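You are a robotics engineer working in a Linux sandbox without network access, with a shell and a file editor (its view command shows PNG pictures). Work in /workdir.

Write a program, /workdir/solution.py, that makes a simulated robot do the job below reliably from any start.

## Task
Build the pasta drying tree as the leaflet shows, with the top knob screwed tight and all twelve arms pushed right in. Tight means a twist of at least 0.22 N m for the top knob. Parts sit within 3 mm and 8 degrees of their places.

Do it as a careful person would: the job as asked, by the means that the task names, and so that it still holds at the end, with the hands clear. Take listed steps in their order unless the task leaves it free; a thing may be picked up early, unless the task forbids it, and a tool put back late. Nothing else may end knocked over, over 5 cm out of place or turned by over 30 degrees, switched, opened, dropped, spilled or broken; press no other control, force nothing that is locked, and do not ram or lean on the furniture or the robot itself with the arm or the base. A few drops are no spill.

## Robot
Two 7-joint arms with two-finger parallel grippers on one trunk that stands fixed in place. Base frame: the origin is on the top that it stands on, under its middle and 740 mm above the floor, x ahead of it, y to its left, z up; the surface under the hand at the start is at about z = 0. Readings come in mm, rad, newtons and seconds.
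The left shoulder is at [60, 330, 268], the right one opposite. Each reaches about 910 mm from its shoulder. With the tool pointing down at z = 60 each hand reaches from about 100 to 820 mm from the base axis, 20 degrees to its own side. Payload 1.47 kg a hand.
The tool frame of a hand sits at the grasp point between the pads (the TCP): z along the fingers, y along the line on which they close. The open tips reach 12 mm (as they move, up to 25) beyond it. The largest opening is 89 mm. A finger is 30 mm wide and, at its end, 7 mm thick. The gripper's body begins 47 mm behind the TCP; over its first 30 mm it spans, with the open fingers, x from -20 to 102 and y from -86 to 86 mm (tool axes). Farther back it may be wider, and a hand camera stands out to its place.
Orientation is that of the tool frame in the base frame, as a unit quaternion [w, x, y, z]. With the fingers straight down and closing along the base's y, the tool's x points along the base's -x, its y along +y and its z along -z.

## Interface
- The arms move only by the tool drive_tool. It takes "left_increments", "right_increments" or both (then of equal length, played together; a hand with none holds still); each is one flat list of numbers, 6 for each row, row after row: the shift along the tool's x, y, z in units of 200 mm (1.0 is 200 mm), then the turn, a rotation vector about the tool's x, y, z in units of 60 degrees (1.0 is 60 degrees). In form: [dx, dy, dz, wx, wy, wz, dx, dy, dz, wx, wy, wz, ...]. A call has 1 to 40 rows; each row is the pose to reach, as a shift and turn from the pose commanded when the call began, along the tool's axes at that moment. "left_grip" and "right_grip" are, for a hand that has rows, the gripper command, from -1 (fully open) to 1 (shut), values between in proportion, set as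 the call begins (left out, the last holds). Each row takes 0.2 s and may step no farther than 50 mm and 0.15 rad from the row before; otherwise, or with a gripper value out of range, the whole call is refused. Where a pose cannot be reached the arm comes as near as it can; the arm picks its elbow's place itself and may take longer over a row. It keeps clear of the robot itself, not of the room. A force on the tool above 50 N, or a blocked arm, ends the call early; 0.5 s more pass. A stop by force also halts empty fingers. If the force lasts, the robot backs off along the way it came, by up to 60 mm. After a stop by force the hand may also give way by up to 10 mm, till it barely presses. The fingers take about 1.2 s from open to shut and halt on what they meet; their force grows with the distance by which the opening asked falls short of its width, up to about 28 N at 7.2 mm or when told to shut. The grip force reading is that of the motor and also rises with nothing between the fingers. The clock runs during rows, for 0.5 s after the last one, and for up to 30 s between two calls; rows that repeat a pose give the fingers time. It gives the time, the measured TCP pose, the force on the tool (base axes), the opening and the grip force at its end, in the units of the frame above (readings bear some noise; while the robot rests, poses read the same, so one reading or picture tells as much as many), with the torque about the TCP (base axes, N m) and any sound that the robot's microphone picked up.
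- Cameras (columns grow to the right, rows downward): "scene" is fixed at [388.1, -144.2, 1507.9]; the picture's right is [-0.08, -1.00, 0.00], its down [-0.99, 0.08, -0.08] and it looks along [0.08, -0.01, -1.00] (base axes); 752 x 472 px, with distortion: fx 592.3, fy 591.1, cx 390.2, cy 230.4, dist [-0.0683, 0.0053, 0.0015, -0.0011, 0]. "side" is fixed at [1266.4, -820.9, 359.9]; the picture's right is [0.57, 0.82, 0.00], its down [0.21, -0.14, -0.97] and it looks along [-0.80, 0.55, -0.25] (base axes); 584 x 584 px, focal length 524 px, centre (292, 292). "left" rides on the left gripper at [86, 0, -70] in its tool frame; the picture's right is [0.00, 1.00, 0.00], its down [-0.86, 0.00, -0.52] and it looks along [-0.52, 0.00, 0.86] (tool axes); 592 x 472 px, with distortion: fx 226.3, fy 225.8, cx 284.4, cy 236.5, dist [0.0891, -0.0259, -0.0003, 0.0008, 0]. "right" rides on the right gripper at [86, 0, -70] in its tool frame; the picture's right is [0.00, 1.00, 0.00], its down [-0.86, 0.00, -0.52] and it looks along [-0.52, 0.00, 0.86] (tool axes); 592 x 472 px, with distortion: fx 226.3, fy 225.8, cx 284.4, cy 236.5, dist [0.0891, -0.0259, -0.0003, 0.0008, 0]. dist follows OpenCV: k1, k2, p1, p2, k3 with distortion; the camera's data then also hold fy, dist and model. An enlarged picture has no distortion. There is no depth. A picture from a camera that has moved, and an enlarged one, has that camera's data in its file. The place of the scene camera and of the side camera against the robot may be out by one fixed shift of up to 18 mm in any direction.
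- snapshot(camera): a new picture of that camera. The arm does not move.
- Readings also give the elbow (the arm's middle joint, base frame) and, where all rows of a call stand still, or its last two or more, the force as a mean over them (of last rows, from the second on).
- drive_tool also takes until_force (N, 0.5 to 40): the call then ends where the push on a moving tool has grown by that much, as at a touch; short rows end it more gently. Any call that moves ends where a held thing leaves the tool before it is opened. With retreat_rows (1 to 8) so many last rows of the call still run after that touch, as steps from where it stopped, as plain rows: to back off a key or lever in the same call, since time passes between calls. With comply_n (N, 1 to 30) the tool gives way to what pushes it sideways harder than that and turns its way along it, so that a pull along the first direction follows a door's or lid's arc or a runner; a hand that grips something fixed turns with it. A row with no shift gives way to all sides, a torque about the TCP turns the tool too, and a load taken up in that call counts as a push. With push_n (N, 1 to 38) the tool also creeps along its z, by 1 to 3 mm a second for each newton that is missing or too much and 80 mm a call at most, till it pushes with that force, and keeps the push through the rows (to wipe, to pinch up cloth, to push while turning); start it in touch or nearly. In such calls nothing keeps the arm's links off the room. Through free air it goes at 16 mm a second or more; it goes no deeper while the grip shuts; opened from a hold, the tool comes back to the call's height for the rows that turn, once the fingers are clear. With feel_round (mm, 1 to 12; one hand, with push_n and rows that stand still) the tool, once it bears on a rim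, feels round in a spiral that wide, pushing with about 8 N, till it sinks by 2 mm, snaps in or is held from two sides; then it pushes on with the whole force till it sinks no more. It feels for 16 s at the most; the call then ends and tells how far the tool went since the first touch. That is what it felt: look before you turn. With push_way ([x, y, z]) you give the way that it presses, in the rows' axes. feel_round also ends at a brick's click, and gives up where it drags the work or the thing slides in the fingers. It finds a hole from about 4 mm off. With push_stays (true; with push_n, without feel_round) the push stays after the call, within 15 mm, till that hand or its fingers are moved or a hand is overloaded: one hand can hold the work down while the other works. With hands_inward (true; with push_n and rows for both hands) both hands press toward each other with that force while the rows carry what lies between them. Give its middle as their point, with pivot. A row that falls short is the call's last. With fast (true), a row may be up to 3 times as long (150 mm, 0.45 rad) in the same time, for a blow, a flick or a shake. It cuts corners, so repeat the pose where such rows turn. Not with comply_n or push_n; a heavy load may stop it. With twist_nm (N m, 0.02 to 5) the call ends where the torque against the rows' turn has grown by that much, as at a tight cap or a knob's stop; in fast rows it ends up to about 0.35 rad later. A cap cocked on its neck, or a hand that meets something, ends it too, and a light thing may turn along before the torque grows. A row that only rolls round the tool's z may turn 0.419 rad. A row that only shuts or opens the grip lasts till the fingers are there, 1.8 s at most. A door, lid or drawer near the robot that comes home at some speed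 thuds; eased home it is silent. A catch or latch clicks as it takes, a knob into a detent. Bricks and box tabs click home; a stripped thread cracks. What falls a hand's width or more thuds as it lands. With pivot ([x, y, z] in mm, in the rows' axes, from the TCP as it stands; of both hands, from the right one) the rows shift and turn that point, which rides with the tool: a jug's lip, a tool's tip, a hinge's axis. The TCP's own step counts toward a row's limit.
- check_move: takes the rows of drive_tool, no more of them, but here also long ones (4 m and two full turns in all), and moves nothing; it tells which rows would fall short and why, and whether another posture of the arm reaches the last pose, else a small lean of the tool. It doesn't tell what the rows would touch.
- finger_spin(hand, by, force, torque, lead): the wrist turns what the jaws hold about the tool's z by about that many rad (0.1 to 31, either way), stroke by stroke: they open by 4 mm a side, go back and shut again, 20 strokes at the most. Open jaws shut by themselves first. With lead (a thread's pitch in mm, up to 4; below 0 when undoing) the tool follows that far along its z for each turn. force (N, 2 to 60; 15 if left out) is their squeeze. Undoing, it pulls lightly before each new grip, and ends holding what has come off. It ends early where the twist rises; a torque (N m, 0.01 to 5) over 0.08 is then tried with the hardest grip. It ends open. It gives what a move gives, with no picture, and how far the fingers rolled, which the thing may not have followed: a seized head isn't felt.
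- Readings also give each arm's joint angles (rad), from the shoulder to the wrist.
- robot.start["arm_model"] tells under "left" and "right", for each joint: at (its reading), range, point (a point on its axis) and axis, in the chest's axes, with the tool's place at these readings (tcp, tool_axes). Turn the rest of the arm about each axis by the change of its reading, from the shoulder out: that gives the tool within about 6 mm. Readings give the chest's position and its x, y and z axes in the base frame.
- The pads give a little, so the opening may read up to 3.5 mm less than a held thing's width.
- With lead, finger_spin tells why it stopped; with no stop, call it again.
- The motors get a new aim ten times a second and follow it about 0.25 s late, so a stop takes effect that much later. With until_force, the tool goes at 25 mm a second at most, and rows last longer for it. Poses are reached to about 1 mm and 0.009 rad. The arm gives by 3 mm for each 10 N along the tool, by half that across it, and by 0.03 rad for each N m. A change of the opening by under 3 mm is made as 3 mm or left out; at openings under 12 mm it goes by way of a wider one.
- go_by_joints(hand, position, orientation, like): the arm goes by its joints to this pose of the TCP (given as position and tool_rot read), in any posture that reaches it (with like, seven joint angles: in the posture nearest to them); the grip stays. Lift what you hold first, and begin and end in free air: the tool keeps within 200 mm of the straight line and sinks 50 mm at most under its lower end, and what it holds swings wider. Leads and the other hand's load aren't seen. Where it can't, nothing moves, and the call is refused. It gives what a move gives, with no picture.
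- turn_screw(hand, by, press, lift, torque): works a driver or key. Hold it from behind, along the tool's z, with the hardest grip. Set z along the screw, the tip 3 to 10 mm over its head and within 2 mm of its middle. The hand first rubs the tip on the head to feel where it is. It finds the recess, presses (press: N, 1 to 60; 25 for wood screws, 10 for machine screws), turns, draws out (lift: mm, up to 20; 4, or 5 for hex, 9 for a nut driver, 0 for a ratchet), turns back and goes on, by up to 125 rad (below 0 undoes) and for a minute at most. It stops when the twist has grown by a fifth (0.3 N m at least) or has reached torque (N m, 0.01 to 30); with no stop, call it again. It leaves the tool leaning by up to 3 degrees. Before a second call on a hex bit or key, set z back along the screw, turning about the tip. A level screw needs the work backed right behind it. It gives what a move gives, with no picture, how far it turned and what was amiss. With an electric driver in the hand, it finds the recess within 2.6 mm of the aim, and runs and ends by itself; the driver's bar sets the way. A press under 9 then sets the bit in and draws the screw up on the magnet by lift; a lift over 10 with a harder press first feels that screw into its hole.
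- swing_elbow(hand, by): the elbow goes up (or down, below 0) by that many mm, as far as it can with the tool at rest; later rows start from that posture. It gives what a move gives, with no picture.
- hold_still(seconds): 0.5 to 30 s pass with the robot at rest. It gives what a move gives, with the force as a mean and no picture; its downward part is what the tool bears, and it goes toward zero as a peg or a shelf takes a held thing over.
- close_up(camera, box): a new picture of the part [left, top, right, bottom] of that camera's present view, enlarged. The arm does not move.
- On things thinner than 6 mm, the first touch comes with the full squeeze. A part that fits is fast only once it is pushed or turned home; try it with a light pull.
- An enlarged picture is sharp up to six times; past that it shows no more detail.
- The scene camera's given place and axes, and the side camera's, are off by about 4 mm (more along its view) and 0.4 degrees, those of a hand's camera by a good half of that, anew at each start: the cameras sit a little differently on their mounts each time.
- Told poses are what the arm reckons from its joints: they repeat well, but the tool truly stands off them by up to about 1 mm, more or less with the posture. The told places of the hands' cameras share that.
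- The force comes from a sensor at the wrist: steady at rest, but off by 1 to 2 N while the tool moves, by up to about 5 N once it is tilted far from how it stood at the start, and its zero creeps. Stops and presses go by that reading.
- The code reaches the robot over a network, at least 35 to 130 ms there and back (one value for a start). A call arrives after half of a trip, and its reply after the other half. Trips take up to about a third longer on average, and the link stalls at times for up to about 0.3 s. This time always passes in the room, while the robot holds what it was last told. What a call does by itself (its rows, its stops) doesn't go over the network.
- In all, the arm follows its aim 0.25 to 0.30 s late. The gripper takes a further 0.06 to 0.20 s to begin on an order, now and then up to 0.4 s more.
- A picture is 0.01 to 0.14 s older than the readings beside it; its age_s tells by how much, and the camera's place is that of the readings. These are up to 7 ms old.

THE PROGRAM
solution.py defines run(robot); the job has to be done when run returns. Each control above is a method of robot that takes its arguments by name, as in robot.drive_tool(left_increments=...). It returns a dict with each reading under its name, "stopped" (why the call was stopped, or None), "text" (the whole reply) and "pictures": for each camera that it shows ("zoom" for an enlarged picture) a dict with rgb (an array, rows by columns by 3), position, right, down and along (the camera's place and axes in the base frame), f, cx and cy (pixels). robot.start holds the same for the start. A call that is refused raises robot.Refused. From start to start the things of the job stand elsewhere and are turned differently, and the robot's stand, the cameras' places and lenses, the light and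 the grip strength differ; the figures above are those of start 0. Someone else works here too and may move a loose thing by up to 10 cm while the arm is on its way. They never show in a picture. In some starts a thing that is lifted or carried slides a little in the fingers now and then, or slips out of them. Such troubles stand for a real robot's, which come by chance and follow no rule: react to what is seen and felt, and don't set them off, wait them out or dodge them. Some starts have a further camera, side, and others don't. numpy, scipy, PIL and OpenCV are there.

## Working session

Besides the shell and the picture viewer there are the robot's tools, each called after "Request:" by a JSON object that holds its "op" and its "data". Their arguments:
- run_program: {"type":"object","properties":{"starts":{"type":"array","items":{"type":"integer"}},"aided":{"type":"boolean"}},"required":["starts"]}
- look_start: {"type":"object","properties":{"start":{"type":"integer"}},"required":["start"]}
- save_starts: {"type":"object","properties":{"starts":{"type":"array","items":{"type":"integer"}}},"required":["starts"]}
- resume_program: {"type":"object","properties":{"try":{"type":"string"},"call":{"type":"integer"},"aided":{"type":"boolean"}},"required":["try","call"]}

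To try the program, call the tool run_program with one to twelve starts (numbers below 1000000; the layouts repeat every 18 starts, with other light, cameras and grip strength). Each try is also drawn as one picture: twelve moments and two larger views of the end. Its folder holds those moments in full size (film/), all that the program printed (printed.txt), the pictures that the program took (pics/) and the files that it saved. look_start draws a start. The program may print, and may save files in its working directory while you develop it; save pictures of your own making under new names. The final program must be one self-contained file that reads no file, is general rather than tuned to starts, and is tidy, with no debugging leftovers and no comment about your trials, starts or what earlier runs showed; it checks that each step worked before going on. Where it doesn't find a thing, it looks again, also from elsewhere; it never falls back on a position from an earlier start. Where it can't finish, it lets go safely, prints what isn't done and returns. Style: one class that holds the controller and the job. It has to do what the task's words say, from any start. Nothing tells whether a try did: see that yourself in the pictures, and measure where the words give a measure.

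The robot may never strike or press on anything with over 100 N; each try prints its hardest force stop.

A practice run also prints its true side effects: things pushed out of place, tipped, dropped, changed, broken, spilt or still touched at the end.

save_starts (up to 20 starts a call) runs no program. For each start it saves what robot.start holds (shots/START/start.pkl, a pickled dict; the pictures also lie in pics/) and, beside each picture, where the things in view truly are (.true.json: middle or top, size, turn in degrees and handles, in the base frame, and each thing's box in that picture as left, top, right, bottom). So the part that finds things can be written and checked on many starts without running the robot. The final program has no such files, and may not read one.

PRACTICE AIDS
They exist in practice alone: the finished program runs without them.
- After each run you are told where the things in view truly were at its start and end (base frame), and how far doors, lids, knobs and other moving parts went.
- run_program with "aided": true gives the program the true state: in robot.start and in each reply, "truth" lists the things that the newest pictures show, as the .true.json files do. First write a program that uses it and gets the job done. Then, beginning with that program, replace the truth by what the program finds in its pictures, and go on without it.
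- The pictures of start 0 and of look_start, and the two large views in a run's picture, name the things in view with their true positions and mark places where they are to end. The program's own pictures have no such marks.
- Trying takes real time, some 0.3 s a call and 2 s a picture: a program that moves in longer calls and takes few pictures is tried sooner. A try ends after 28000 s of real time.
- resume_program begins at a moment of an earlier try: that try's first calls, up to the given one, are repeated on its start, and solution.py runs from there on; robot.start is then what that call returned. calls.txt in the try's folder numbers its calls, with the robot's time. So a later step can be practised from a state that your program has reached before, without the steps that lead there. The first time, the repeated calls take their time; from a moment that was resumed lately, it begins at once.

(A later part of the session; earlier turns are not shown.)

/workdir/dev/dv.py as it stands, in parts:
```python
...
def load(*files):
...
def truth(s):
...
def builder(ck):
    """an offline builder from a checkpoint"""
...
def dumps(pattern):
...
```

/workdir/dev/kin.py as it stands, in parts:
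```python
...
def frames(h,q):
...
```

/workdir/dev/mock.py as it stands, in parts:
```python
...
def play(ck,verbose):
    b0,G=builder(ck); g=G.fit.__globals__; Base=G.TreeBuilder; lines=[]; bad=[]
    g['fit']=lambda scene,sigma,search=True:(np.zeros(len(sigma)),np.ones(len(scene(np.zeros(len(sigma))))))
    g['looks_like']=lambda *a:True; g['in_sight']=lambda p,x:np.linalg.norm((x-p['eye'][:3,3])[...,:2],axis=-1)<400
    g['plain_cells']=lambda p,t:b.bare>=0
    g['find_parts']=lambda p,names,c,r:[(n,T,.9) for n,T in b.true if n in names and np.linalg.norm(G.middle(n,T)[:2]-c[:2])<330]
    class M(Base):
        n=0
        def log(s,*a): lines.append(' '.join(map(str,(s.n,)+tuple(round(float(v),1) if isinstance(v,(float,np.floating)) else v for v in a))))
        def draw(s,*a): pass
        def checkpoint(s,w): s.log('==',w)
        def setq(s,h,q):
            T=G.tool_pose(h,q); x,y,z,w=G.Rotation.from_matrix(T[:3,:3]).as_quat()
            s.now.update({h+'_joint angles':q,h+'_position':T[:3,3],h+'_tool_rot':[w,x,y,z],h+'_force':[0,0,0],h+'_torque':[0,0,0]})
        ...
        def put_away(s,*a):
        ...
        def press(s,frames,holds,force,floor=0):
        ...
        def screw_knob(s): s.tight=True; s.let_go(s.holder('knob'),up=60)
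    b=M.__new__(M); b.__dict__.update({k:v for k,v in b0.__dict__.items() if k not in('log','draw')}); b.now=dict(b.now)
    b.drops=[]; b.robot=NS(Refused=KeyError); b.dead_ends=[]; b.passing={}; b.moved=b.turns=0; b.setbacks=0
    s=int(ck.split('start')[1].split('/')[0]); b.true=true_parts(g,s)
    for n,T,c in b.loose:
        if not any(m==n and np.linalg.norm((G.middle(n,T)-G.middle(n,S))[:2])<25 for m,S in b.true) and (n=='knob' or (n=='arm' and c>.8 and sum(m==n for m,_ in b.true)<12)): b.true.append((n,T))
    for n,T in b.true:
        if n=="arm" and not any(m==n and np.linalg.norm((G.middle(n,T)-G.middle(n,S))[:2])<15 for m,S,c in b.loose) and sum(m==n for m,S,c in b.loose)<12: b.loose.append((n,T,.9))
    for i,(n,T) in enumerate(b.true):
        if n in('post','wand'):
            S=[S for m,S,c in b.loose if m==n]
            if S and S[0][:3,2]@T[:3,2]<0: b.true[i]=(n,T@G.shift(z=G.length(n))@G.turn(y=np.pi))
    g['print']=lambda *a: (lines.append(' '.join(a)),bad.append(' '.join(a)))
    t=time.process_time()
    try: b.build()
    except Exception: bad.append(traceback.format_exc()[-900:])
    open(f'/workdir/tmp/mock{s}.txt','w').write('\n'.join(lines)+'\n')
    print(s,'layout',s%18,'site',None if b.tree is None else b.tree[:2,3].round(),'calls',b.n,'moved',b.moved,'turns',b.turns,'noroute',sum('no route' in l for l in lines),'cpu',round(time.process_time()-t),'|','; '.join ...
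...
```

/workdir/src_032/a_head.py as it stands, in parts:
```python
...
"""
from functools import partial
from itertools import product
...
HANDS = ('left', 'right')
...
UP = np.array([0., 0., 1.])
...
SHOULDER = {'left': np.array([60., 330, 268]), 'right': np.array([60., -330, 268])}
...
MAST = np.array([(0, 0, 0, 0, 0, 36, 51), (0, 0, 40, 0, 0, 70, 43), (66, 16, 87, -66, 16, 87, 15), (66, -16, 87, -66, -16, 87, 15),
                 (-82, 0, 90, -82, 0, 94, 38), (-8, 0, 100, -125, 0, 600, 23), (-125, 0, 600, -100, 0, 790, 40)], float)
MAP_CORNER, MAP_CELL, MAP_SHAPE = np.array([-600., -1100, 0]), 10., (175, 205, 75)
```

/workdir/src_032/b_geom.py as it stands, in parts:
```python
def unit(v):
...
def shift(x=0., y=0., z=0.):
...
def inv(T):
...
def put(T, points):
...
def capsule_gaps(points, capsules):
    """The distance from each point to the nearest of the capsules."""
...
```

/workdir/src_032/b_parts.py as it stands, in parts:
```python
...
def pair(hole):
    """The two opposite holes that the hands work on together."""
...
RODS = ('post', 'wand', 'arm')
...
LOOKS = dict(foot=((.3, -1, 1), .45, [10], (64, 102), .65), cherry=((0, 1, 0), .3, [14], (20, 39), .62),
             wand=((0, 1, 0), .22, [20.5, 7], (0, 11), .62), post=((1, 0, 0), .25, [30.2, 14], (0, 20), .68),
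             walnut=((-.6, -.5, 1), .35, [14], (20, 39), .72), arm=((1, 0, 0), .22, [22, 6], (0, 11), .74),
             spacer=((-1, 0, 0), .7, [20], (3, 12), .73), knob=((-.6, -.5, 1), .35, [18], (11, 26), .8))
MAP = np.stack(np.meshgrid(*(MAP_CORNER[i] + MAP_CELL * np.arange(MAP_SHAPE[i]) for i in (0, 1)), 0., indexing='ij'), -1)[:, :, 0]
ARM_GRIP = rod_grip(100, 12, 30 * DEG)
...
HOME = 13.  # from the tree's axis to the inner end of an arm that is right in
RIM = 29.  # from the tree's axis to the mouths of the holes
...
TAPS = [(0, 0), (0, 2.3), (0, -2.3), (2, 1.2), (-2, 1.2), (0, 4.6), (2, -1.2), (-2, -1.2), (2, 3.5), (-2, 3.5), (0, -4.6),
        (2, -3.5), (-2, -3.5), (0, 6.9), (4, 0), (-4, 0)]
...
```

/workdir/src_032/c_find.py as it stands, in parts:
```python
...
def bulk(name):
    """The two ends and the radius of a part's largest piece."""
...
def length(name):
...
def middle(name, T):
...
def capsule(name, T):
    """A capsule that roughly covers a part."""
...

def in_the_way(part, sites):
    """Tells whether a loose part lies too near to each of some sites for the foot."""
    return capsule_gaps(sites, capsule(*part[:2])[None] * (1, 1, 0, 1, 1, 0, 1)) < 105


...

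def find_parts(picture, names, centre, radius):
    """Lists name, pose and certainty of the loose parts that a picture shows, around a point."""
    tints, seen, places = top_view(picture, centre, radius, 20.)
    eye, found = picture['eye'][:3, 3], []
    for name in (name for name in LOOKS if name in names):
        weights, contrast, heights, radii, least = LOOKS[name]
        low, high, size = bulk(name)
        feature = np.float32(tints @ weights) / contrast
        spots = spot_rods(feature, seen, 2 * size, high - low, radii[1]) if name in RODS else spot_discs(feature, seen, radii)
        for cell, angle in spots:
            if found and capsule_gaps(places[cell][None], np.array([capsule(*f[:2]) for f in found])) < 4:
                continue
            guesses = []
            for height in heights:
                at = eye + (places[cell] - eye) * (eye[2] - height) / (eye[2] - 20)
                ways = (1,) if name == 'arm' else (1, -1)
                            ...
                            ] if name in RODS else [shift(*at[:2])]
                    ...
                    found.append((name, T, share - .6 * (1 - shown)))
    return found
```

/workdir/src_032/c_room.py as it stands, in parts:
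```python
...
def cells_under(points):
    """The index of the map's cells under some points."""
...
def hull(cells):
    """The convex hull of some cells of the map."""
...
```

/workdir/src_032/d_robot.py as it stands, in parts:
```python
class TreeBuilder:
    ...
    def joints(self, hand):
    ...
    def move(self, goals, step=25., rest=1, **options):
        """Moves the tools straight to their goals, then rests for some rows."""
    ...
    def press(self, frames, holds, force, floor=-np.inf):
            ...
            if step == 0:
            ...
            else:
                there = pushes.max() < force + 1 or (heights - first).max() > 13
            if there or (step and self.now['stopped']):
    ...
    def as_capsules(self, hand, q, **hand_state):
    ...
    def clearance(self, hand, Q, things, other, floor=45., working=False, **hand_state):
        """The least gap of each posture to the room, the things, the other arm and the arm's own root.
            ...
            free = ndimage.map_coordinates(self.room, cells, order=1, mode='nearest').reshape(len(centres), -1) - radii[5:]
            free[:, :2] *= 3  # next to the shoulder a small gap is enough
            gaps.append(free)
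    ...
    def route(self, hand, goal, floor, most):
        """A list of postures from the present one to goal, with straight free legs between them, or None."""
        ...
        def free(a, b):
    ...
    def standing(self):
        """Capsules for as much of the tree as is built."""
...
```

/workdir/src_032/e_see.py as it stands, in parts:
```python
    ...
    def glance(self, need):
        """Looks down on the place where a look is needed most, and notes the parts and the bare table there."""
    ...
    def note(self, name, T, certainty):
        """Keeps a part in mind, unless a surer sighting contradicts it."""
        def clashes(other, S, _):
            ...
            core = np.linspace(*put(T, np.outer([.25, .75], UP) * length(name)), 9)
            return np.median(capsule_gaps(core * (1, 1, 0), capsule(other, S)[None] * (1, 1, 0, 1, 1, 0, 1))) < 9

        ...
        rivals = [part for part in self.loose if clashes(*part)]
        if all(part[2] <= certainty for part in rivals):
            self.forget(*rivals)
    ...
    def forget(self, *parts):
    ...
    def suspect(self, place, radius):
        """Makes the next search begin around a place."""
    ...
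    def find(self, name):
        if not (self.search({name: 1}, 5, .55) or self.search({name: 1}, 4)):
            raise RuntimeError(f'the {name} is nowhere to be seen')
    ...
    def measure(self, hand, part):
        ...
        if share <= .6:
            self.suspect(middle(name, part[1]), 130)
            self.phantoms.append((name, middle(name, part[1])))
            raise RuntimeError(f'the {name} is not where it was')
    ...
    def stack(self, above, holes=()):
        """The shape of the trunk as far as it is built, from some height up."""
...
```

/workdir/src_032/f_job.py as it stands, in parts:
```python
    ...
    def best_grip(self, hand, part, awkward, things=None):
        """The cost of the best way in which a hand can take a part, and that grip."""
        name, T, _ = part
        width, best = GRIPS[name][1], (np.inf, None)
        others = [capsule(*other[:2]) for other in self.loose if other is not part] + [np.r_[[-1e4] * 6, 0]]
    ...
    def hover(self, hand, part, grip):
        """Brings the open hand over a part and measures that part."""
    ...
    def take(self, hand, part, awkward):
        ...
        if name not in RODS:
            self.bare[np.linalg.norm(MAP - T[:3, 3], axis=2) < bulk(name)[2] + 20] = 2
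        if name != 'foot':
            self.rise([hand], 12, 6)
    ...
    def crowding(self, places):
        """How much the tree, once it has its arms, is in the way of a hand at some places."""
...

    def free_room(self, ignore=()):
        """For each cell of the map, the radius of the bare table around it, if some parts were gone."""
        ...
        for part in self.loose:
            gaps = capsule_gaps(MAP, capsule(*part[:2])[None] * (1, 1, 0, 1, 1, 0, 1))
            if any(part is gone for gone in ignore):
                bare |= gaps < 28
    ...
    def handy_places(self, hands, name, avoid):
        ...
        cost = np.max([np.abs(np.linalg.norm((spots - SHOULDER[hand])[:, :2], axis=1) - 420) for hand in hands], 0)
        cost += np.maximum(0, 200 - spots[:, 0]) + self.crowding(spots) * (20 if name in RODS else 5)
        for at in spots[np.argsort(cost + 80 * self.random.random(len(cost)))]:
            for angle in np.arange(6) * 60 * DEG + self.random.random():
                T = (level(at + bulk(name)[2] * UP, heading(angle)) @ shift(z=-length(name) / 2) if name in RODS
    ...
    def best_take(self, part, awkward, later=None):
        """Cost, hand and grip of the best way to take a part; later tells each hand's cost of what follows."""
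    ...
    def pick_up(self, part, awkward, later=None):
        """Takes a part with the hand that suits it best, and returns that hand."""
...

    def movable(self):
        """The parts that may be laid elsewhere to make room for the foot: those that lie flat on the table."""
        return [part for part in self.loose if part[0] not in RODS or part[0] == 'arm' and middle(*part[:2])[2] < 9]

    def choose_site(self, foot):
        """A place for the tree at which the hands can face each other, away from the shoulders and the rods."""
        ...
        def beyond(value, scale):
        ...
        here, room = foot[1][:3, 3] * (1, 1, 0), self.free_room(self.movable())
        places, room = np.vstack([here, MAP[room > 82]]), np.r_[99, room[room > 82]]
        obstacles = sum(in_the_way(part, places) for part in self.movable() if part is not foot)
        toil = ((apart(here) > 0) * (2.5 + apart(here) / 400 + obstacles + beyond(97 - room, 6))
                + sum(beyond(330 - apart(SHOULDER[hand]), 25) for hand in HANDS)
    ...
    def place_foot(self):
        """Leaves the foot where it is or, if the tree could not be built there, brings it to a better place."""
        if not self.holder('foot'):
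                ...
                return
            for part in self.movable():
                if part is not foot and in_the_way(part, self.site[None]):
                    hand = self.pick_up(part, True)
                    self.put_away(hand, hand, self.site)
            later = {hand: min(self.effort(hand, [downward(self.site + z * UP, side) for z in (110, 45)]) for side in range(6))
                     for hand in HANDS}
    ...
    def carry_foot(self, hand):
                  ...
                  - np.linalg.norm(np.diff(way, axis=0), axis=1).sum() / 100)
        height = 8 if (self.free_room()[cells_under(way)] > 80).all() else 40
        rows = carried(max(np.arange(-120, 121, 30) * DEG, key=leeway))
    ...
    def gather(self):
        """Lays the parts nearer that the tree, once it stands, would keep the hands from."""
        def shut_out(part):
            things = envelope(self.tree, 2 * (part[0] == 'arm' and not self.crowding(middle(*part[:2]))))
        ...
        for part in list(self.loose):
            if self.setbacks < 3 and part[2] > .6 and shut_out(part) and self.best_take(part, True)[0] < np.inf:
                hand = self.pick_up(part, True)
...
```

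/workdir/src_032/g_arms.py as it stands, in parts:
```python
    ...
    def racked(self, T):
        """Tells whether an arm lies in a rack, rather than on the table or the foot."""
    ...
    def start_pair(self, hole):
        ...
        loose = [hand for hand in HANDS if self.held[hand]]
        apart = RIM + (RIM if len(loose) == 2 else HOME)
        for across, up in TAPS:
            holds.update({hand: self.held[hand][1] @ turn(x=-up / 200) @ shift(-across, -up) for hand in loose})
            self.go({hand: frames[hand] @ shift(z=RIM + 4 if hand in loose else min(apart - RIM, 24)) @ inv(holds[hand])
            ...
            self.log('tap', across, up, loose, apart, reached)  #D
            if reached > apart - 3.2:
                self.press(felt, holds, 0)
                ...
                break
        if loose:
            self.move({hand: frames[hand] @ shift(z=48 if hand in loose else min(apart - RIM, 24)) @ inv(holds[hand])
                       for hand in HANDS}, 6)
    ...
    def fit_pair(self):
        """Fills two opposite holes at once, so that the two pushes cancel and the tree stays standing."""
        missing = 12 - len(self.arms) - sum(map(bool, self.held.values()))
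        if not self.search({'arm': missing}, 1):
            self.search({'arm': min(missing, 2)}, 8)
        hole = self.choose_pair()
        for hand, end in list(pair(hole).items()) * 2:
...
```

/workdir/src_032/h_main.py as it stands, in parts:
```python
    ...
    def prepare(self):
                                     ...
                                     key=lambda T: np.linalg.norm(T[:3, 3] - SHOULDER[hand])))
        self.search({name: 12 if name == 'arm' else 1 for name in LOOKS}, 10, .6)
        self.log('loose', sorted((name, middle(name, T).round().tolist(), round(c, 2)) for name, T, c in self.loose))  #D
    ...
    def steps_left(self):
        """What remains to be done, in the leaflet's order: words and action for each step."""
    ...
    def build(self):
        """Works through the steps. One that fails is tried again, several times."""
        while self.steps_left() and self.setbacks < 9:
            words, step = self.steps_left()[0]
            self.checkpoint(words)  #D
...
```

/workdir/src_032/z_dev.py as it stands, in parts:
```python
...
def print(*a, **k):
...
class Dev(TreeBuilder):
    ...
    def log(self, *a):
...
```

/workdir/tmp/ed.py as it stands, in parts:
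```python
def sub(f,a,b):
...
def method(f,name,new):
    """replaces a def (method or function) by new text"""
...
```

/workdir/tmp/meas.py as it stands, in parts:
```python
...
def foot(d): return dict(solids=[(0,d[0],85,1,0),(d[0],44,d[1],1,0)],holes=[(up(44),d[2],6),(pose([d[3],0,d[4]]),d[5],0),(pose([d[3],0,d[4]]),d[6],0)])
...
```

```bash
cd /workdir; cat > tmp/e100.py <<'EOF'
import sys; sys.path.insert(0,'/workdir/tmp')
from ed import *
# A
sub('b_parts',"arm=((1, 0, 0), .22, [22, 6], (0, 11), .74),","arm=((1, 0, 0), .22, [22, 6], (0, 11), .56),")
sub('b_parts',"MAP = np.stack(","CLEAR = .74  # an arm of which fewer edges show is faint\nRACK_PITCH = 36.4\nMAP = np.stack(")
sub('c_find','''def find_parts(picture''','''def rate_arms(sightings, eye):
    """Arms seen side by side lie in a rack, and their certainty goes above 1. A faint one on its own is doubtful."""
    def neighbours(A, B):
        across, _, along = np.abs(put(inv(A), middle('arm', B)) - 75 * UP)
        return np.abs(across - RACK_PITCH * np.array([1, 2])).min() < 4 and along < 12 and abs(A[:3, 2] @ B[:3, 0]) < .05

    raised = [(shift(*(middle('arm', T) - eye) * (T[2, 3] - 22) / (eye[2] - T[2, 3])) @ T, share) for _, T, share in sightings]
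    return [('arm', A, share + .9) if any(neighbours(A, B) and max(share, other) > CLEAR for B, other in raised)
            else ('arm', T, share - .4 * (share < CLEAR)) for (_, T, share), (A, _) in zip(sightings, raised)]


def find_parts(picture''')
sub('c_find',"""            if found and capsule_gaps(places[cell][None], np.array([capsule(*f[:2]) for f in found])) < 4:
""","""            taken = np.array([capsule(other, T) for other, T, share in found if other != 'arm' or share > CLEAR])
            if len(taken) and capsule_gaps(places[cell][None], taken) < 4:
""")
sub('c_find',"    return found","    return [part for part in found if part[0] != 'arm'] + rate_arms([part for part in found if part[0] == 'arm'], eye)")
sub('e_see',"        if all(part[2] <= certainty for part in rivals):","        if certainty > 0 and all(part[2] <= certainty for part in rivals):")
# B
method('e_see','search','''
    def lacking(self, name, sure):
        """How many parts of a kind are neither in use nor known with more than some certainty."""
        known = sum(part[0] == name and part[2] > sure for part in self.loose)
        known += sum(load[0] == name for load in self.held.values() if load)
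        return (12 - len(self.arms) if name == 'arm' else 1) - known

    def examine_arms(self):
        """Looks closely at the arms that were sighted on their own, the likeliest first, till all twelve are known."""
        for part in sorted((part for part in self.loose if part[0] == 'arm' and part[2] <= 1), key=lambda part: -part[2]):
            if self.lacking('arm', 1) <= 0:
                self.forget(part)
                continue
            cost, hand, grip = self.best_take(part, True)
            if cost < np.inf:
                with suppress(RuntimeError):
                    self.hover(hand, part, grip)

    def search(self, names, looks, sure=0.):
        """Looks over the table till all parts of some kinds are known; tells whether they are.

        It looks first near the other parts, and where something lies that is not accounted for."""
        within = np.min([np.linalg.norm((MAP - SHOULDER[hand])[..., :2], axis=2) for hand in HANDS], 0)
        within = (within < 800) & (within > 110) & (capsule_gaps(MAP, MAST[:1]) > 10)
        for look in range(looks + 1):
            if 'arm' in names and (look == looks or self.lacking('arm', 0) <= 0):
                self.examine_arms()
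            if all(self.lacking(name, 1 if name == 'arm' else sure) <= 0 for name in names):
                return True
            if look < looks:
                known = np.vstack([self.standing(), *(capsule(*part[:2]) for part in self.loose if part[2] > .5), MAST[0]])
                gaps = capsule_gaps(MAP, known * (1, 1, 0, 1, 1, 0, 1))
                chance = (.1 + np.exp(-(gaps / 280) ** 2)) * np.where((self.bare > 0) | (gaps < 12), .1, 1)
                self.glance(self.unseen * chance * self.table * within)
        return False
''')
sub('e_see',"self.search({name: 1}, 5, .55) or self.search({name: 1}, 4)","self.search([name], 5, .55) or self.search([name], 4)")
sub('e_see',"""        name, T, _ = part
        around = [rim""","""        name, T, certainty = part
        around = [rim""")
sub('e_see',"""            self.suspect(middle(name, part[1]), 130)
            self.phantoms""","""            self.suspect(middle(name, part[1]), 130 * (certainty > .5))
            self.phantoms""")
sub('a_head',"from functools import partial","from contextlib import suppress\nfrom functools import partial")
sub('h_main',"self.search({name: 12 if name == 'arm' else 1 for name in LOOKS}, 10, .6)","self.search(LOOKS, 10, .6)")
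sub('g_arms',"""        missing = 12 - len(self.arms) - sum(map(bool, self.held.values()))
        if not self.search({'arm': missing}, 1):
            self.search({'arm': min(missing, 2)}, 8)
""","""        if not self.search(['arm'], 1) and self.lacking('arm', 1) > 10 - len(self.arms):
            self.search(['arm'], 8)
""")
# C
sub('f_job','''        """Lays the parts nearer that the tree, once it stands, would keep the hands from."""
''','''        """Lays the parts nearer that the tree would keep the hands from, and stray arms that could roll off the table."""
        def exposed(name, T, _):
            return name == 'arm' and not self.racked(T) and self.inland(put(T, [0 * UP, 150 * UP])).min() < 75

''')
sub('f_job',"part[2] > .6 and shut_out(part) and self.best_take(part, True)[0] < np.inf:","part[2] > .6 and (exposed(*part) or shut_out(part)) and self.best_take(part, True)[0] < np.inf:")
sub('f_job','''    def free_room(self''','''    def inland(self, points):
        """How far some points lie from the table's edge."""
        return ndimage.distance_transform_edt(hull(self.table))[cells_under(points)] * MAP_CELL

    def free_room(self''')
sub('f_job',"""        cost += np.maximum(0, 200 - spots[:, 0]) + self.crowding(spots) * (20 if name in RODS else 5)
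""","""        cost += np.maximum(0, 200 - spots[:, 0]) + self.crowding(spots) * (20 if name in RODS else 5)
        cost += 3 * np.maximum(0, 150 - self.inland(spots)) * (name in RODS)
""")
# D
method('f_job','movable','''
    def movable(self):
        """The parts that may be laid elsewhere to make room for the foot: those that lie in no rack or cradle."""
        return [part for part in self.loose if part[0] not in RODS or part[0] == 'arm' and part[2] == 2 and not self.racked(part[1])]
''')
sub('f_job',"""        places, room = np.vstack([here, MAP[room > 82]]), np.r_[99, room[room > 82]]
        obstacles = sum(in_the_way(part, places) for part in self.movable() if part is not foot)
""","""        places, room = np.vstack([here, MAP[room > 72]]), np.r_[99, room[room > 72]]
        obstacles = sum(distance_from(part, places) < 105 if any(part is other for other in self.movable())
                        else beyond(97 - distance_from(part, places), 2) for part in self.loose if part is not foot and part[2] > .5)
""")
sub('c_find','''def in_the_way(part, sites):
    """Tells whether a loose part lies too near to each of some sites for the foot."""
    return capsule_gaps(sites, capsule(*part[:2])[None] * (1, 1, 0, 1, 1, 0, 1)) < 105''','''def distance_from(part, places):
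    """How far some places on the table are from a loose part."""
    return capsule_gaps(places, capsule(*part[:2])[None] * (1, 1, 0, 1, 1, 0, 1))''')
sub('f_job',"""            gaps = capsule_gaps(MAP, capsule(*part[:2])[None] * (1, 1, 0, 1, 1, 0, 1))
""","""            gaps = distance_from(part, MAP)
""")
sub('e_see',"np.median(capsule_gaps(core * (1, 1, 0), capsule(other, S)[None] * (1, 1, 0, 1, 1, 0, 1))) < 9","np.median(distance_from((other, S), core * (1, 1, 0))) < 9")
sub('f_job',"""            for part in self.movable():
                if part is not foot and in_the_way(part, self.site[None]):
                    hand = self.pick_up(part, True)
                    self.put_away(hand, hand, self.site)
""","""            obstacles = [part for part in self.movable() if part is not foot and distance_from(part, self.site[None]) < 105]
            for part in obstacles:
                hand = self.pick_up(part, True)
                self.put_away(hand, hand, self.site)
            if obstacles:
                self.glance(np.float32(np.linalg.norm(MAP - self.site, axis=2) < 100))
                return
""")
sub('f_job','''"""Leaves the foot where it is or, if the tree could not be built there, brings it to a better place."""''','''"""Leaves the foot where it is or, if the tree could not be built there, clears a better place or brings it there."""''')
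sub('f_job',"""            self.bare[np.linalg.norm(MAP - T[:3, 3], axis=2) < bulk(name)[2] + 20] = 2
""","""            self.bare[distance_from(part, MAP) < 20] = 2
        elif name == 'arm' and not self.racked(T):
            self.bare = np.where(distance_from(part, MAP) < 28, self.bare.clip(0), self.bare)
""")
sub('f_job',"> 80).all() else 40","> 80).all() else 50")
sub('h_main',"""        while self.steps_left() and self.setbacks < 9:
            words""","""        for _ in range(70):
            if not self.steps_left() or self.setbacks > 8:
                break
            words""")
# E
sub('d_robot',"            free[:, :2] *= 3  # next to the shoulder a small gap is enough","            # Next to the shoulder a small gap is enough, and the map shows walls nearer than they are.\n            free[:, :2] = 3 * (free[:, :2] + 12 + 2 * min(len(self.dead_ends), 8))")
# F
sub('d_robot',"(heights - first).max() > 13","(heights - first).max() > 24")
sub('g_arms','''        apart = RIM + (RIM if len(loose) == 2 else HOME)
        for across, up in TAPS:
''','''        apart, taps, entries = RIM + (RIM if len(loose) == 2 else HOME), list(TAPS), 0
        while loose and taps:
            across, up = taps.pop(0)
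''')
s=open('/workdir/src/g_arms.py').read()
a=s.index("            if reached > apart - 3.2:"); b=s.index("        if loose:\n            self.move({hand: frames[hand] @ shift(z=48")
s=s[:a]+'''            if reached > apart - 3.2 and taps:
                apart = max(apart, reached)
                self.press(felt, holds, 0)
                continue
            reached = self.press(felt, holds, 5, 2 * HOME - 4)[0].sum()
            pressed = self.press(felt, holds, 18, reached - 8)[0].sum()
            both_in = bool(reached < RIM + HOME - 3.5)
            entries += both_in
            pulls = self.press(felt, holds, -3)[1] if entries < 3 else (-3, -3)
            caught = [hand for hand, pull in zip(HANDS, pulls) if hand in loose and pull < -1.2]
            for hand in caught:
                self.held[hand], self.arms[pair(hole)[hand]], frames[hand] = None, False, felt[hand]
                loose.remove(hand)
            self.log('entered', loose, reached, pressed, pulls)  #D
            apart = 2 * RIM if len(loose) == 2 else pressed + .8 + (RIM - HOME) * both_in
            taps = [(across, up)] * both_in + taps
            if not caught and pressed < reached - 4:  # an arm slides in the fingers
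                break
'''+s[b:]
open('/workdir/src/g_arms.py','w').write(s)
EOF
python3 tmp/e100.py; grep -n "in_the_way" src/*.py; python3 build.py; sed -i "s/\[(n,T,.9) for n,T in b.true if n in names/[(n,T,.9+.9*(n=='arm' and T[2,3]>19)) for n,T in b.true if n in names/" dev/mock.py; cat dev/dv.py; cat tmp/t55.py; cat src/z_dev.py
```

```text
2258 lines
"""offline helpers"""
import sys,pickle,glob,json,time
import numpy as np, cv2
np.set_printoptions(precision=2,suppress=True,linewidth=220)
def load(*files):
    g={}
    for f in files: exec(compile(open('/workdir/src/'+f).read(),f,'exec'),g)
    return g
def truth(s):
    T={}
    for f in glob.glob(f'/workdir/shots/{s%18}/pics/*.true.json'):
        for t in json.load(open(f))['things']: T[(t['name'],tuple(t['centre']))]=t
    return list(T.values())
def pictures(g,s,kind=None):
    """survey pictures of run 013 with calibrated mounts"""
    from types import SimpleNamespace as NS
    G=NS(**g); D=pickle.load(open(f'/workdir/runs/013_start{s}/survey.pkl','rb')); out=[]; M={}
    fb=np.array([(x,sd*51,z,9) for x in(-6,6) for sd in(1,-1) for z in range(-22,14,6)]+[(0,sd*y,z,r) for sd in(1,-1) for y,z,r in((58,-32,20),(70,-48,22))],float)
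    for d in D:
        p=d['p']; p['log']=np.log(cv2.GaussianBlur(p['rgb'].astype(np.float32),(0,0),.7)+25); h=d['h']
        if h not in M:
            q=dict(p,eye=G.CAMERA,blockers=np.zeros((0,4))); x,_=G.fit(lambda x:[(G.FINGERS,G.shift(*x),q)],[2,2,2]); M[h]=G.shift(*-x)@G.CAMERA
        u,_,v=np.linalg.svd(np.c_[p['right'],p['down'],p['along']]); p['told']=G.pose(p['position'],u@v)
        p['eye']=d['T']@M[h]; B=[np.c_[G.put(d['T'],fb[:,:3]),fb[:,3]]]
        for k in G.HANDS:
            t=G.ARM_BALLS*[1,1,G.MIRROR[k][0],1,1]
            t=t[t[:,0]<7] if k==h else np.vstack([t,[(7,0,50,-15,30),(7,0,-50,-15,30)]])
            P,R=G.link_frames(k,d['q'][k]); l=t[:,0].astype(int); B.append(np.c_[P[0,l]+np.einsum('kij,kj->ki',R[0,l],t[:,1:4]),t[:,4]])
        B+=[np.linspace(m[[0,1,2,6]],m[3:],n) for m,n in zip(G.MAST,(2,4,14,5))]
        p['blockers']=np.vstack(B); p['kind']=d['kind']; p['h']=h
        if kind in(None,d['kind']): out.append(p)
    return out
def true_parts(g,s):
    from types import SimpleNamespace as NS
    G=NS(**g); out=[]
    for t in truth(s):
        n=t['name']; c=np.array(t['centre']); a=t['yaw']*G.DEG
        if 'arm' in n: u=G.heading(a); out.append(('arm',G.level(c-75*u,u)))
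        elif 'post' in n or 'wand' in n: u=G.heading(a+np.pi/2); out.append((n.split()[1],G.level(c-t['size'][2]/2*u,u)))
        else: out.append(('foot' if 'foot' in n else 'spacer' if 'spacer' in n else n.split()[0],G.shift(c[0],c[1],0)@G.turn(z=a-(30*G.DEG if 'foot' in n else 0))))
    return out
STARTS=[18,19,20,21,22,23,24,25,26,27,28,35]
ALL='a_head.py b_geom.py b_parts.py c_vision.py c_find.py c_room.py'.split()
def builder(ck):
    """an offline builder from a checkpoint"""
    from types import SimpleNamespace as NS
    g={}; src=''.join(open(f'/workdir/src/{n}.py').read() for n in 'a_head b_geom b_parts c_vision c_find c_room d_robot e_see f_job g_arms h_main'.split())
    exec(compile(src,'all','exec'),g)
    D=pickle.load(open(ck,'rb')); b=g['TreeBuilder'](NS(start=D['now'])); b.__dict__.update(D)
    b.cloud=np.float64(b.cloud)
    for k in ('known','bare','unseen'):
        a=getattr(b,k); a=a*2 if k=='bare' and a.dtype==bool else a; setattr(b,k,np.pad(a,[(0,n-m) for n,m in zip(g['MAP_SHAPE'],a.shape)]))
    if len(b.cloud): b.update_map()
    b.log=lambda *a: print(*a); b.draw=lambda *a: None
    return b,NS(**g)
def dumps(pattern):
    for f in sorted(glob.glob('/workdir/runs/'+pattern)):
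        p=pickle.load(open(f,'rb')); p['file']=f; p['log']=np.log(cv2.GaussianBlur(p['rgb'].astype(np.float32),(0,0),.7)+25)
        import os
        e=sorted(glob.glob(f.replace('/pic','/ent')[:-4]+'*'),key=os.path.getmtime); p['ents']=[pickle.load(open(x,'rb')) for x in e]; p['ent']=p['ents'][-1] if e else None
        yield p
import sys,os; sys.path.insert(0,'/workdir/dev')
from dv import *
import glob,re
for run in sys.argv[1:]:
    s=int(run.split('start')[1]); cks=sorted(glob.glob(f'/workdir/runs/{run}/ck*.pkl'))
    if len(cks)<2: continue
    ck=[c for c in cks if pickle.load(open(c,'rb'))['ready']][0]; last=int(ck[-8:-4])
    b,G=builder(ck); tr=np.array([t['centre'] for t in truth(s) if 'arm' in t['name']])
    for f in sorted(glob.glob(f'/workdir/runs/{run}/pic0*.pkl')):
        if int(f[-8:-4])>last: break
        p=next(dumps(f[len('/workdir/runs/'):])); eye=p['eye'][:3,3]
        c=eye+p['eye'][:3,:3]@G.unit(np.array([0,-.4,1]))*0; c=eye*(1,1,0)
        tints,seen,places=G.top_view(p,c,480,20.)
        w,cc,heights,radii,least=G.LOOKS['arm']
        for cell,a in G.spot_rods(np.float32(tints@w)/cc,seen,12,150,11):
            fits=[]
            for h in heights:
                at=eye+(places[cell]-eye)*(eye[2]-h)/(eye[2]-20); guess=G.level(at,G.heading(a))@G.shift(z=-75)
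                if not G.looks_like(p,'arm',guess): continue
                x,share=G.fit(lambda x:[(G.SHAPES['arm'],G.lying('arm',guess,x),p)],[2.2,7,.04]); T=G.lying('arm',guess,x)
                fits+=[(share[0],T,h)]*bool(G.looks_like(p,'arm',T,True))
            if not fits: continue
            share,T,h=max(fits,key=lambda f:f[0]); m=G.middle('arm',T)
            if not b.table[G.cells_under(G.put(T,np.outer([0,.5,1],G.UP)*150))].all(): continue
            d=np.linalg.norm((tr-m)[:,:2],axis=1); i=d.argmin()
            known=min(np.linalg.norm((G.middle(*q[:2])-m)[:2]) for q in b.loose if q[0]=='arm')<15
            shown=G.in_sight(p,G.put(T,np.vstack([G.outline(G.SHAPES['arm'],G.put(G.inv(T),eye))[0],G.UP*[[-8],[158]]]))).mean()
            other=min(G.capsule_gaps(m[None],G.capsule(*q[:2])[None])[0] for q in b.loose if q[0]!='arm')
            if shown>.999 and other>4 and (share<.8 or d[i]>15 or tr[i][2]<20):
                x,s2=G.fit(lambda x:[(G.SHAPES['arm'],G.lying('arm',T,x),p)],[3,5,.04,4,.05])
                print(run,f[-8:-4],m.round(),round(share,2),round(s2[0],2),'TRUE z%d'%tr[i][2] if d[i]<15 else '?','known'*bool(known),flush=True)


import pickle, time, os, sys, builtins, zipfile, resource


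def keep(name, data):
    with zipfile.ZipFile('dump.zip', 'a') as z:
        z.writestr(name, data if isinstance(data, bytes) else pickle.dumps(data))


LOG = open('log.txt', 'w')


def print(*a, **k):
    builtins.print(*a, **dict(k, file=LOG, flush=True))
    if 'file' not in k:
        builtins.print(*a)


np.set_printoptions(legacy='1.25')
np.set_printoptions(precision=2, suppress=True, linewidth=250)


class Dev(TreeBuilder):
    n = 0

    def call(self, name, **a):
        r = TreeBuilder.call(self, name, **a)
        self.n += 1
        self.truth = r.get('truth')
        extra = [l for l in r['text'].split('\n') if l and not l.startswith(('left_', 'right_', 'chest', 't:', 'left joints', 'right joints', 'head pan', 'stops so far'))]
        if name not in ('snapshot', 'close_up') and (r['stopped'] or extra):
            self.log('  !', name, ' | '.join(e.split('; the commanded')[0] for e in extra)[:200])
        return r

    def log(self, *a):
        print(self.n, round(self.now['t']), *[round(float(v), 2) if isinstance(v, (float, np.floating)) else v for v in a], flush=True, file=LOG)

    def picture(self, hand, points=None):
        p = TreeBuilder.picture(self, hand, points)
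        p['n'] = self.n
        if points is not None:
            keep(f'pic{self.n:04d}.pkl', dict({k: v for k, v in p.items() if k != 'log'}, truth=self.truth, hand=hand, tool=self.tool(hand), held=self.held[hand],
                             tree=self.tree, fitted=list(self.fitted), arms=dict(self.arms), by=sys._getframe(1).f_code.co_name))
        return p

    def draw(self, picture, entries):
        im = picture['rgb'][..., ::-1].copy()
        for shape, T in entries:
            pts = outline(shape, put(inv(T), picture['eye'][:3, 3]))[0]
            for u in pixels(picture, put(T, pts)):
                cv2.circle(im, (int(round(u[0] * 8)), int(round(u[1] * 8))), 6, (0, 255, 0), -1, cv2.LINE_AA, 3)
        self.drawn = getattr(self, 'drawn', 0) + 1
        keep(f'ent{self.n:04d}_{self.drawn % 10}.pkl', entries)
        keep(f'fit{self.n:04d}_{self.drawn % 10}.jpg', cv2.imencode('.jpg', im)[1].tobytes())

    def checkpoint(self, words):
        self.log('==', words, f'cpu {time.process_time():.0f} real {time.time() - self.t0:.0f} mem {resource.getrusage(0).ru_maxrss // 1024}')
        D = {k: v for k, v in self.__dict__.items() if k not in ('robot', 'now', 't0')}
        D['room'] = None
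        D['cloud'] = np.int16(np.clip(D['cloud'], -3000, 3000).round())
        D['lens'] = {h: dict(p) for h, p in D['lens'].items()}
        D['now'] = {k: v for k, v in self.now.items() if k != 'pictures'}
        if self.n != getattr(self, 'kept', None):
            self.kept = self.n
            keep(f'ck{self.n:04d}.pkl', D)
        if STOP and STOP in words:
            raise StopIteration


def run(robot):
    b = Dev(robot)
    b.t0 = time.time()
    if RESUME:
        D = pickle.load(open(RESUME, 'rb'))
        D.pop('now')
        b.__dict__.update(D)
        b.cloud = np.float64(b.cloud)
        if len(b.cloud):
            b.update_map()
    try:
        script(b) if 'script' in globals() else b.build()
    except StopIteration:
        pass
    b.log('end', f'cpu {time.process_time():.0f} real {time.time() - b.t0:.0f}')
```

```bash
cd /workdir; python3 - <<'EOF'
import sys; sys.path.insert(0,'/workdir/tmp')
from ed import *
sub('e_see',"""            self.suspect(middle(name, part[1]), 130 * (certainty > .5))
""","""            if certainty > .5:
                self.suspect(middle(name, part[1]), 130)
""")
EOF
cat > tmp/t56.py <<'EOF'
import sys,os; sys.path.insert(0,'/workdir/dev')
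from dv import *
for run in sys.argv[1:]:
    s=int(run.split('start')[1]); cks=sorted(glob.glob(f'/workdir/runs/{run}/ck*.pkl'))
    ck=[c for c in cks if pickle.load(open(c,'rb'))['ready']]
    if not ck: continue
    ck=ck[0]; last=int(ck[-8:-4])
    b,G=builder(ck); tr=np.array([t['centre'] for t in truth(s) if 'arm' in t['name']]); b.loose=[]; b.phantoms=[]; b.setbacks=0; n=0; t=time.process_time()
    for f in sorted(glob.glob(f'/workdir/runs/{run}/pic0*.pkl')):
        if int(f[-8:-4])>last: break
        p=next(dumps(f[len('/workdir/runs/'):])); eye=p['eye'][:3,3]; n+=1
        for name,T,share in G.find_parts(p,list(G.LOOKS),eye*(1,1,0),450):
            if b.table[G.cells_under(G.put(T,np.outer([0,.5,1],G.UP)*G.length(name)))].all():
                b.note(name,T,share-.5*(1-G.unit(eye-G.middle(name,T))[2]))
    out=[]; sure=0
    for name,T,c in b.loose:
        if name!='arm': continue
        m=G.middle(name,T); d=np.linalg.norm((tr-m)[:,:2],axis=1); i=d.argmin()
        sure+=c>1
        if c<=1 or d[i]>6 or tr[i][2]<20: out.append(f"{m.round().astype(int).tolist()} c{c:.2f} "+(f'TRUE z{tr[i][2]:.0f} d{d[i]:.0f}' if d[i]<20 else '?'))
    print(run,'L',s%18,'pics',n,'sure',sure,'truth',len(tr),'others',sum(p[0]!='arm' for p in b.loose),f'cpu {time.process_time()-t:.0f}','|','; '.join(out),flush=True)
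EOF
export OMP_NUM_THREADS=1 OPENBLAS_NUM_THREADS=1; ls -d runs/028_* runs/032_* | sed 's/runs\///' | xargs -P2 -n1 python3 tmp/t56.py
```

```text
028_start72 L 0 pics 8 sure 11 truth 10 others 7 cpu 16 | [282, 9, 22] c1.87 ?; [267, -24, 22] c1.86 ?; [393, 165, 6] c0.84 TRUE z6 d2
028_start75 L 3 pics 10 sure 11 truth 10 others 7 cpu 26 | [300, 23, 22] c1.87 ?; [482, 19, 22] c0.30 ?; [835, -289, 6] c0.28 TRUE z10 d2; [273, -3, 22] c1.84 ?
028_start76 L 4 pics 4 sure 12 truth 10 others 7 cpu 12 | [156, 62, 22] c1.84 ?; [123, 48, 22] c1.84 ?
028_start78 L 6 pics 3 sure 9 truth 10 others 7 cpu 9 | [203, 35, 22] c1.89 ?; [226, 62, 22] c1.88 ?; [273, 253, 22] c0.80 TRUE z6 d3; [571, -380, 22] c0.98 TRUE z6 d4; [838, -300, 22] c0.91 TRUE z6 d5; [552, 13, 22] c0.76 ?
028_start82 L 10 pics 2 sure 11 truth 10 others 7 cpu 7 | [180, 56, 22] c1.87 ?; [162, 24, 22] c1.87 ?; [250, 98, 6] c0.77 ?; [817, -323, 6] c0.69 TRUE z6 d1; [577, -97, 22] c0.18 ?; [794, -337, 22] c0.18 ?
028_start80 L 8 pics 8 sure 9 truth 10 others 7 cpu 23 | [247, 60, 22] c1.88 ?; [258, -35, 6] c0.97 ?; [383, 44, 6] c0.79 TRUE z6 d3; [804, -308, 6] c0.78 TRUE z6 d1
028_start83 L 11 pics 10 sure 10 truth 10 others 7 cpu 25 | [206, 40, 22] c1.84 ?; [242, 47, 22] c1.81 ?; [582, -512, 22] c0.97 TRUE z6 d2; [394, 166, 22] c0.82 TRUE z6 d3
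028_start86 L 14 pics 2 sure 9 truth 10 others 7 cpu 8 | [206, 89, 22] c1.87 ?; [148, -10, 6] c0.86 ?; [383, 109, 6] c0.74 TRUE z6 d2; [278, 73, 22] c0.74 ?; [552, 15, 6] c0.21 ?; [596, -414, 22] c0.99 TRUE z18 d3; [642, -79, 22] c0.12 ?
028_start85 L 13 pics 10 sure 10 truth 10 others 7 cpu 26 | [270, -13, 22] c1.88 ?; [247, -41, 22] c1.86 ?; [629, -459, 22] c0.97 TRUE z6 d2; [804, -247, 22] c0.30 TRUE z6 d7
028_start87 L 15 pics 3 sure 10 truth 10 others 7 cpu 10 | [191, 80, 22] c1.86 ?; [135, -9, 6] c0.86 ?; [505, -455, 22] c0.95 TRUE z6 d8; [611, -46, 6] c0.23 ?
032_start104 L 14 pics 3 sure 9 truth 10 others 7 cpu 9 | [206, 87, 22] c1.84 ?; [150, -13, 6] c0.89 ?; [380, 105, 22] c0.74 TRUE z6 d4; [594, -418, 6] c0.97 TRUE z18 d1
032_start102 L 12 pics 8 sure 11 truth 10 others 7 cpu 24 | [154, -33, 22] c1.86 ?; [129, -58, 22] c1.88 ?; [108, -79, 6] c0.19 ?; [800, -255, 22] c0.75 TRUE z6 d9; [593, -24, 6] c0.26 ?
032_start106 L 16 pics 3 sure 11 truth 10 others 7 cpu 10 | [162, 34, 22] c1.84 ?; [279, -64, 6] c0.96 ?; [582, -92, 22] c0.74 ?
032_start107 L 17 pics 2 sure 10 truth 10 others 7 cpu 8 | [66, 109, 22] c1.86 ?; [92, 134, 22] c1.85 ?; [263, 224, 6] c0.74 TRUE z6 d2; [471, 29, 6] c0.30 ?; [239, 224, 6] c0.20 ?; [457, -394, 22] c0.98 TRUE z6 d6
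032_start92 L 2 pics 2 sure 9 truth 10 others 7 cpu 6 | [171, 154, 22] c1.83 ?; [109, 90, 22] c0.98 ?; [84, -495, 6] c0.95 TRUE z10 d2; [311, -677, 22] c0.74 TRUE z6 d1
032_start93 L 3 pics 6 sure 11 truth 10 others 7 cpu 13 | [274, -2, 22] c1.85 ?; [300, 23, 22] c1.86 ?; [837, -289, 6] c0.14 TRUE z10 d4; [-125, 302, 22] c0.85 ?
032_start91 L 1 pics 10 sure 9 truth 10 others 6 cpu 25 | [303, 63, 22] c1.88 ?; [214, 49, 6] c0.98 ?; [434, -264, 6] c0.26 ?; [285, -513, 22] c0.99 TRUE z22 d2; [410, -360, 22] c0.21 ?; [478, -17, 6] c0.83 TRUE z6 d5; [377, 107, 6] c0.77 ?; [501, -2, 22] c0.15 ?; [-68, 278, 22] c0.16 ?
032_start95 L 5 pics 6 sure 10 truth 10 others 7 cpu 14 | [239, 50, 22] c1.85 ?; [156, -47, 6] c0.85 ?; [213, 49, 22] c0.23 ?; [325, 206, 22] c0.75 TRUE z6 d4
032_start97 L 7 pics 10 sure 12 truth 10 others 6 cpu 27 | [181, 47, 22] c1.87 ?; [401, -71, 6] c0.70 ?; [452, -145, 22] c0.69 ?; [152, 27, 22] c1.87 ?; [376, 2, 6] c0.09 ?
032_start99 L 9 pics 10 sure 10 truth 10 others 7 cpu 25 | [169, -408, 6] c0.88 TRUE z6 d2; [290, 257, 6] c0.24 ?; [248, 217, 22] c1.83 ?; [213, 217, 22] c1.82 ?; [436, 229, 6] c0.84 TRUE z6 d2; [384, 181, 22] c0.22 ?; [449, -119, 6] c0.13 ?
```

```bash
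cd /workdir; python3 - <<'EOF'
s=open('dev/mock.py').read()
s=s.replace("    for i,(n,T) in enumerate(b.true):\n        if n in('post'","""    def conv(n,T,c):
        if n!='arm': return n,T,c
        near=[S for m,S in b.true if m==n and np.linalg.norm((G.middle(n,T)-G.middle(n,S))[:2])<20]
        return (n,near[0],1.8) if near and near[0][2,3]>19 and c<2 else (n,T,c)
    b.loose=[conv(*p) for p in b.loose]; b.ready=False
    for i,(n,T) in enumerate(b.true):
        if n in('post'""")
open('dev/mock.py','w').write(s)
EOF
cat tmp/t54.py | head -30; cat tmp/cks.sh
cat > tmp/t57.py <<'EOF'
import sys; sys.path.insert(0,'/workdir/dev')
from dv import *
b,G=builder('/workdir/runs/032_start93/ck1011.pkl')
goal=np.array([-0.7,-0.71,0.57,2.13,0.36,1.64,0.86])
for n in (0,3,8):
    b.dead_ends=[('left',np.zeros(7))]*n
    t=time.time()
    other=b.as_capsules('left',b.joints('left'))
    print(n,b.clearance('right',[b.joints('right'),goal],b.standing(),other),[None if p is None else len(p) for p in (b.route('right',goal,45,28),b.route('right',goal,45,10))],time.time()-t)
EOF
python3 tmp/t57.py
```

```text
import sys; sys.path.insert(0,'/workdir/dev')
from dv import *
b,G=builder('/workdir/runs/032_start93/ck0051.pkl')
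p=next(dumps('032_start93/pic0021.pkl'))
tints,seen,places=G.top_view(p,np.array([690,-350,0.]),420,20.)
w,c,heights,radii,least=G.LOOKS['arm']
f=np.float32(tints@w)/c
eye=p['eye'][:3,3]
for cell,a in G.spot_rods(f,seen,12,150,11):
    print(places[cell],np.degrees(a).round())
    if np.linalg.norm(places[cell][:2]-(833,-288))<30:
        for h in heights:
            at=eye+(places[cell]-eye)*(eye[2]-h)/(eye[2]-20); guess=G.level(at,G.heading(a))@G.shift(z=-75)
            x,share=G.fit(lambda x:[(G.SHAPES['arm'],G.lying('arm',guess,x),p)],[2.2,7,.04]); T=G.lying('arm',guess,x)
            print('  ',h,G.looks_like(p,'arm',guess),share,G.middle('arm',T),G.looks_like(p,'arm',T),G.looks_like(p,'arm',T,True), b.table[G.cells_under(G.put(T,np.outer([0,.5,1],G.UP)*150))])
            rings=[np.linspace((x,0,4),(x,0,146),36) for x in (0,11,-11)]
            t=G.tint(p,np.array([G.put(T,r) for r in rings])); print(((t[0]-t[1:])@w/c).round(1))
for ck in ('ck1011','ck1133'):
  b,G=builder(f'/workdir/runs/032_start93/{ck}.pkl')
  for hand in G.HANDS:
    q=b.joints(hand); print(hand,q,b.tool(hand)[:3,3])
    other=b.as_capsules(G.OTHER[hand],b.joints(G.OTHER[hand]))
    print(b.clearance(hand,[q],b.standing(),other,45))
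    centres,radii=b.balls(hand,q)
    cells=((centres[:,5:]-G.MAP_CORNER)/10).reshape(-1,3).T
    print('room',G.ndimage.map_coordinates(b.room,cells,order=1,mode='nearest')-radii[5:])
    print('tree',G.capsule_gaps(centres[:,4:],b.standing())-radii[4:])
#!/bin/bash
# first checkpoint after the search in each run given
for r in "$@"; do n=$(grep -m1 "== stand the foot" $r/log.txt | cut -d' ' -f1); [ -n "$n" ] && printf "%s/ck%04d.pkl\n" $r $n; done
0 [62.21 33.08] [None, 5] 2.359038829803467
3 [62.21 33.08] [5, 4] 0.4729330539703369
8 [62.21 33.08] [4, 3] 0.14057087898254395
```

```bash
cd /workdir; export OMP_NUM_THREADS=1 OPENBLAS_NUM_THREADS=1; tmp/cks.sh runs/032_start{92,93,91,95} | xargs -P2 -n1 timeout 270 python3 dev/mock.py
```

```text
93 layout 3 site [ 367. -272.] calls 626 moved 4 turns 4 noroute 1 cpu 19 | The tree is built.
92 layout 2 site [140. -80.] calls 656 moved 6 turns 5 noroute 0 cpu 20 | Could not stand the foot: no good place for the tree is known; Could not stand the foot: no good place for the tree is known; The tree is built.
91 layout 1 site [410. 280.] calls 684 moved 6 turns 5 noroute 0 cpu 12 | The tree is built.
95 layout 5 site [ 360. -210.] calls 627 moved 5 turns 4 noroute 0 cpu 13 | The tree is built.
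```

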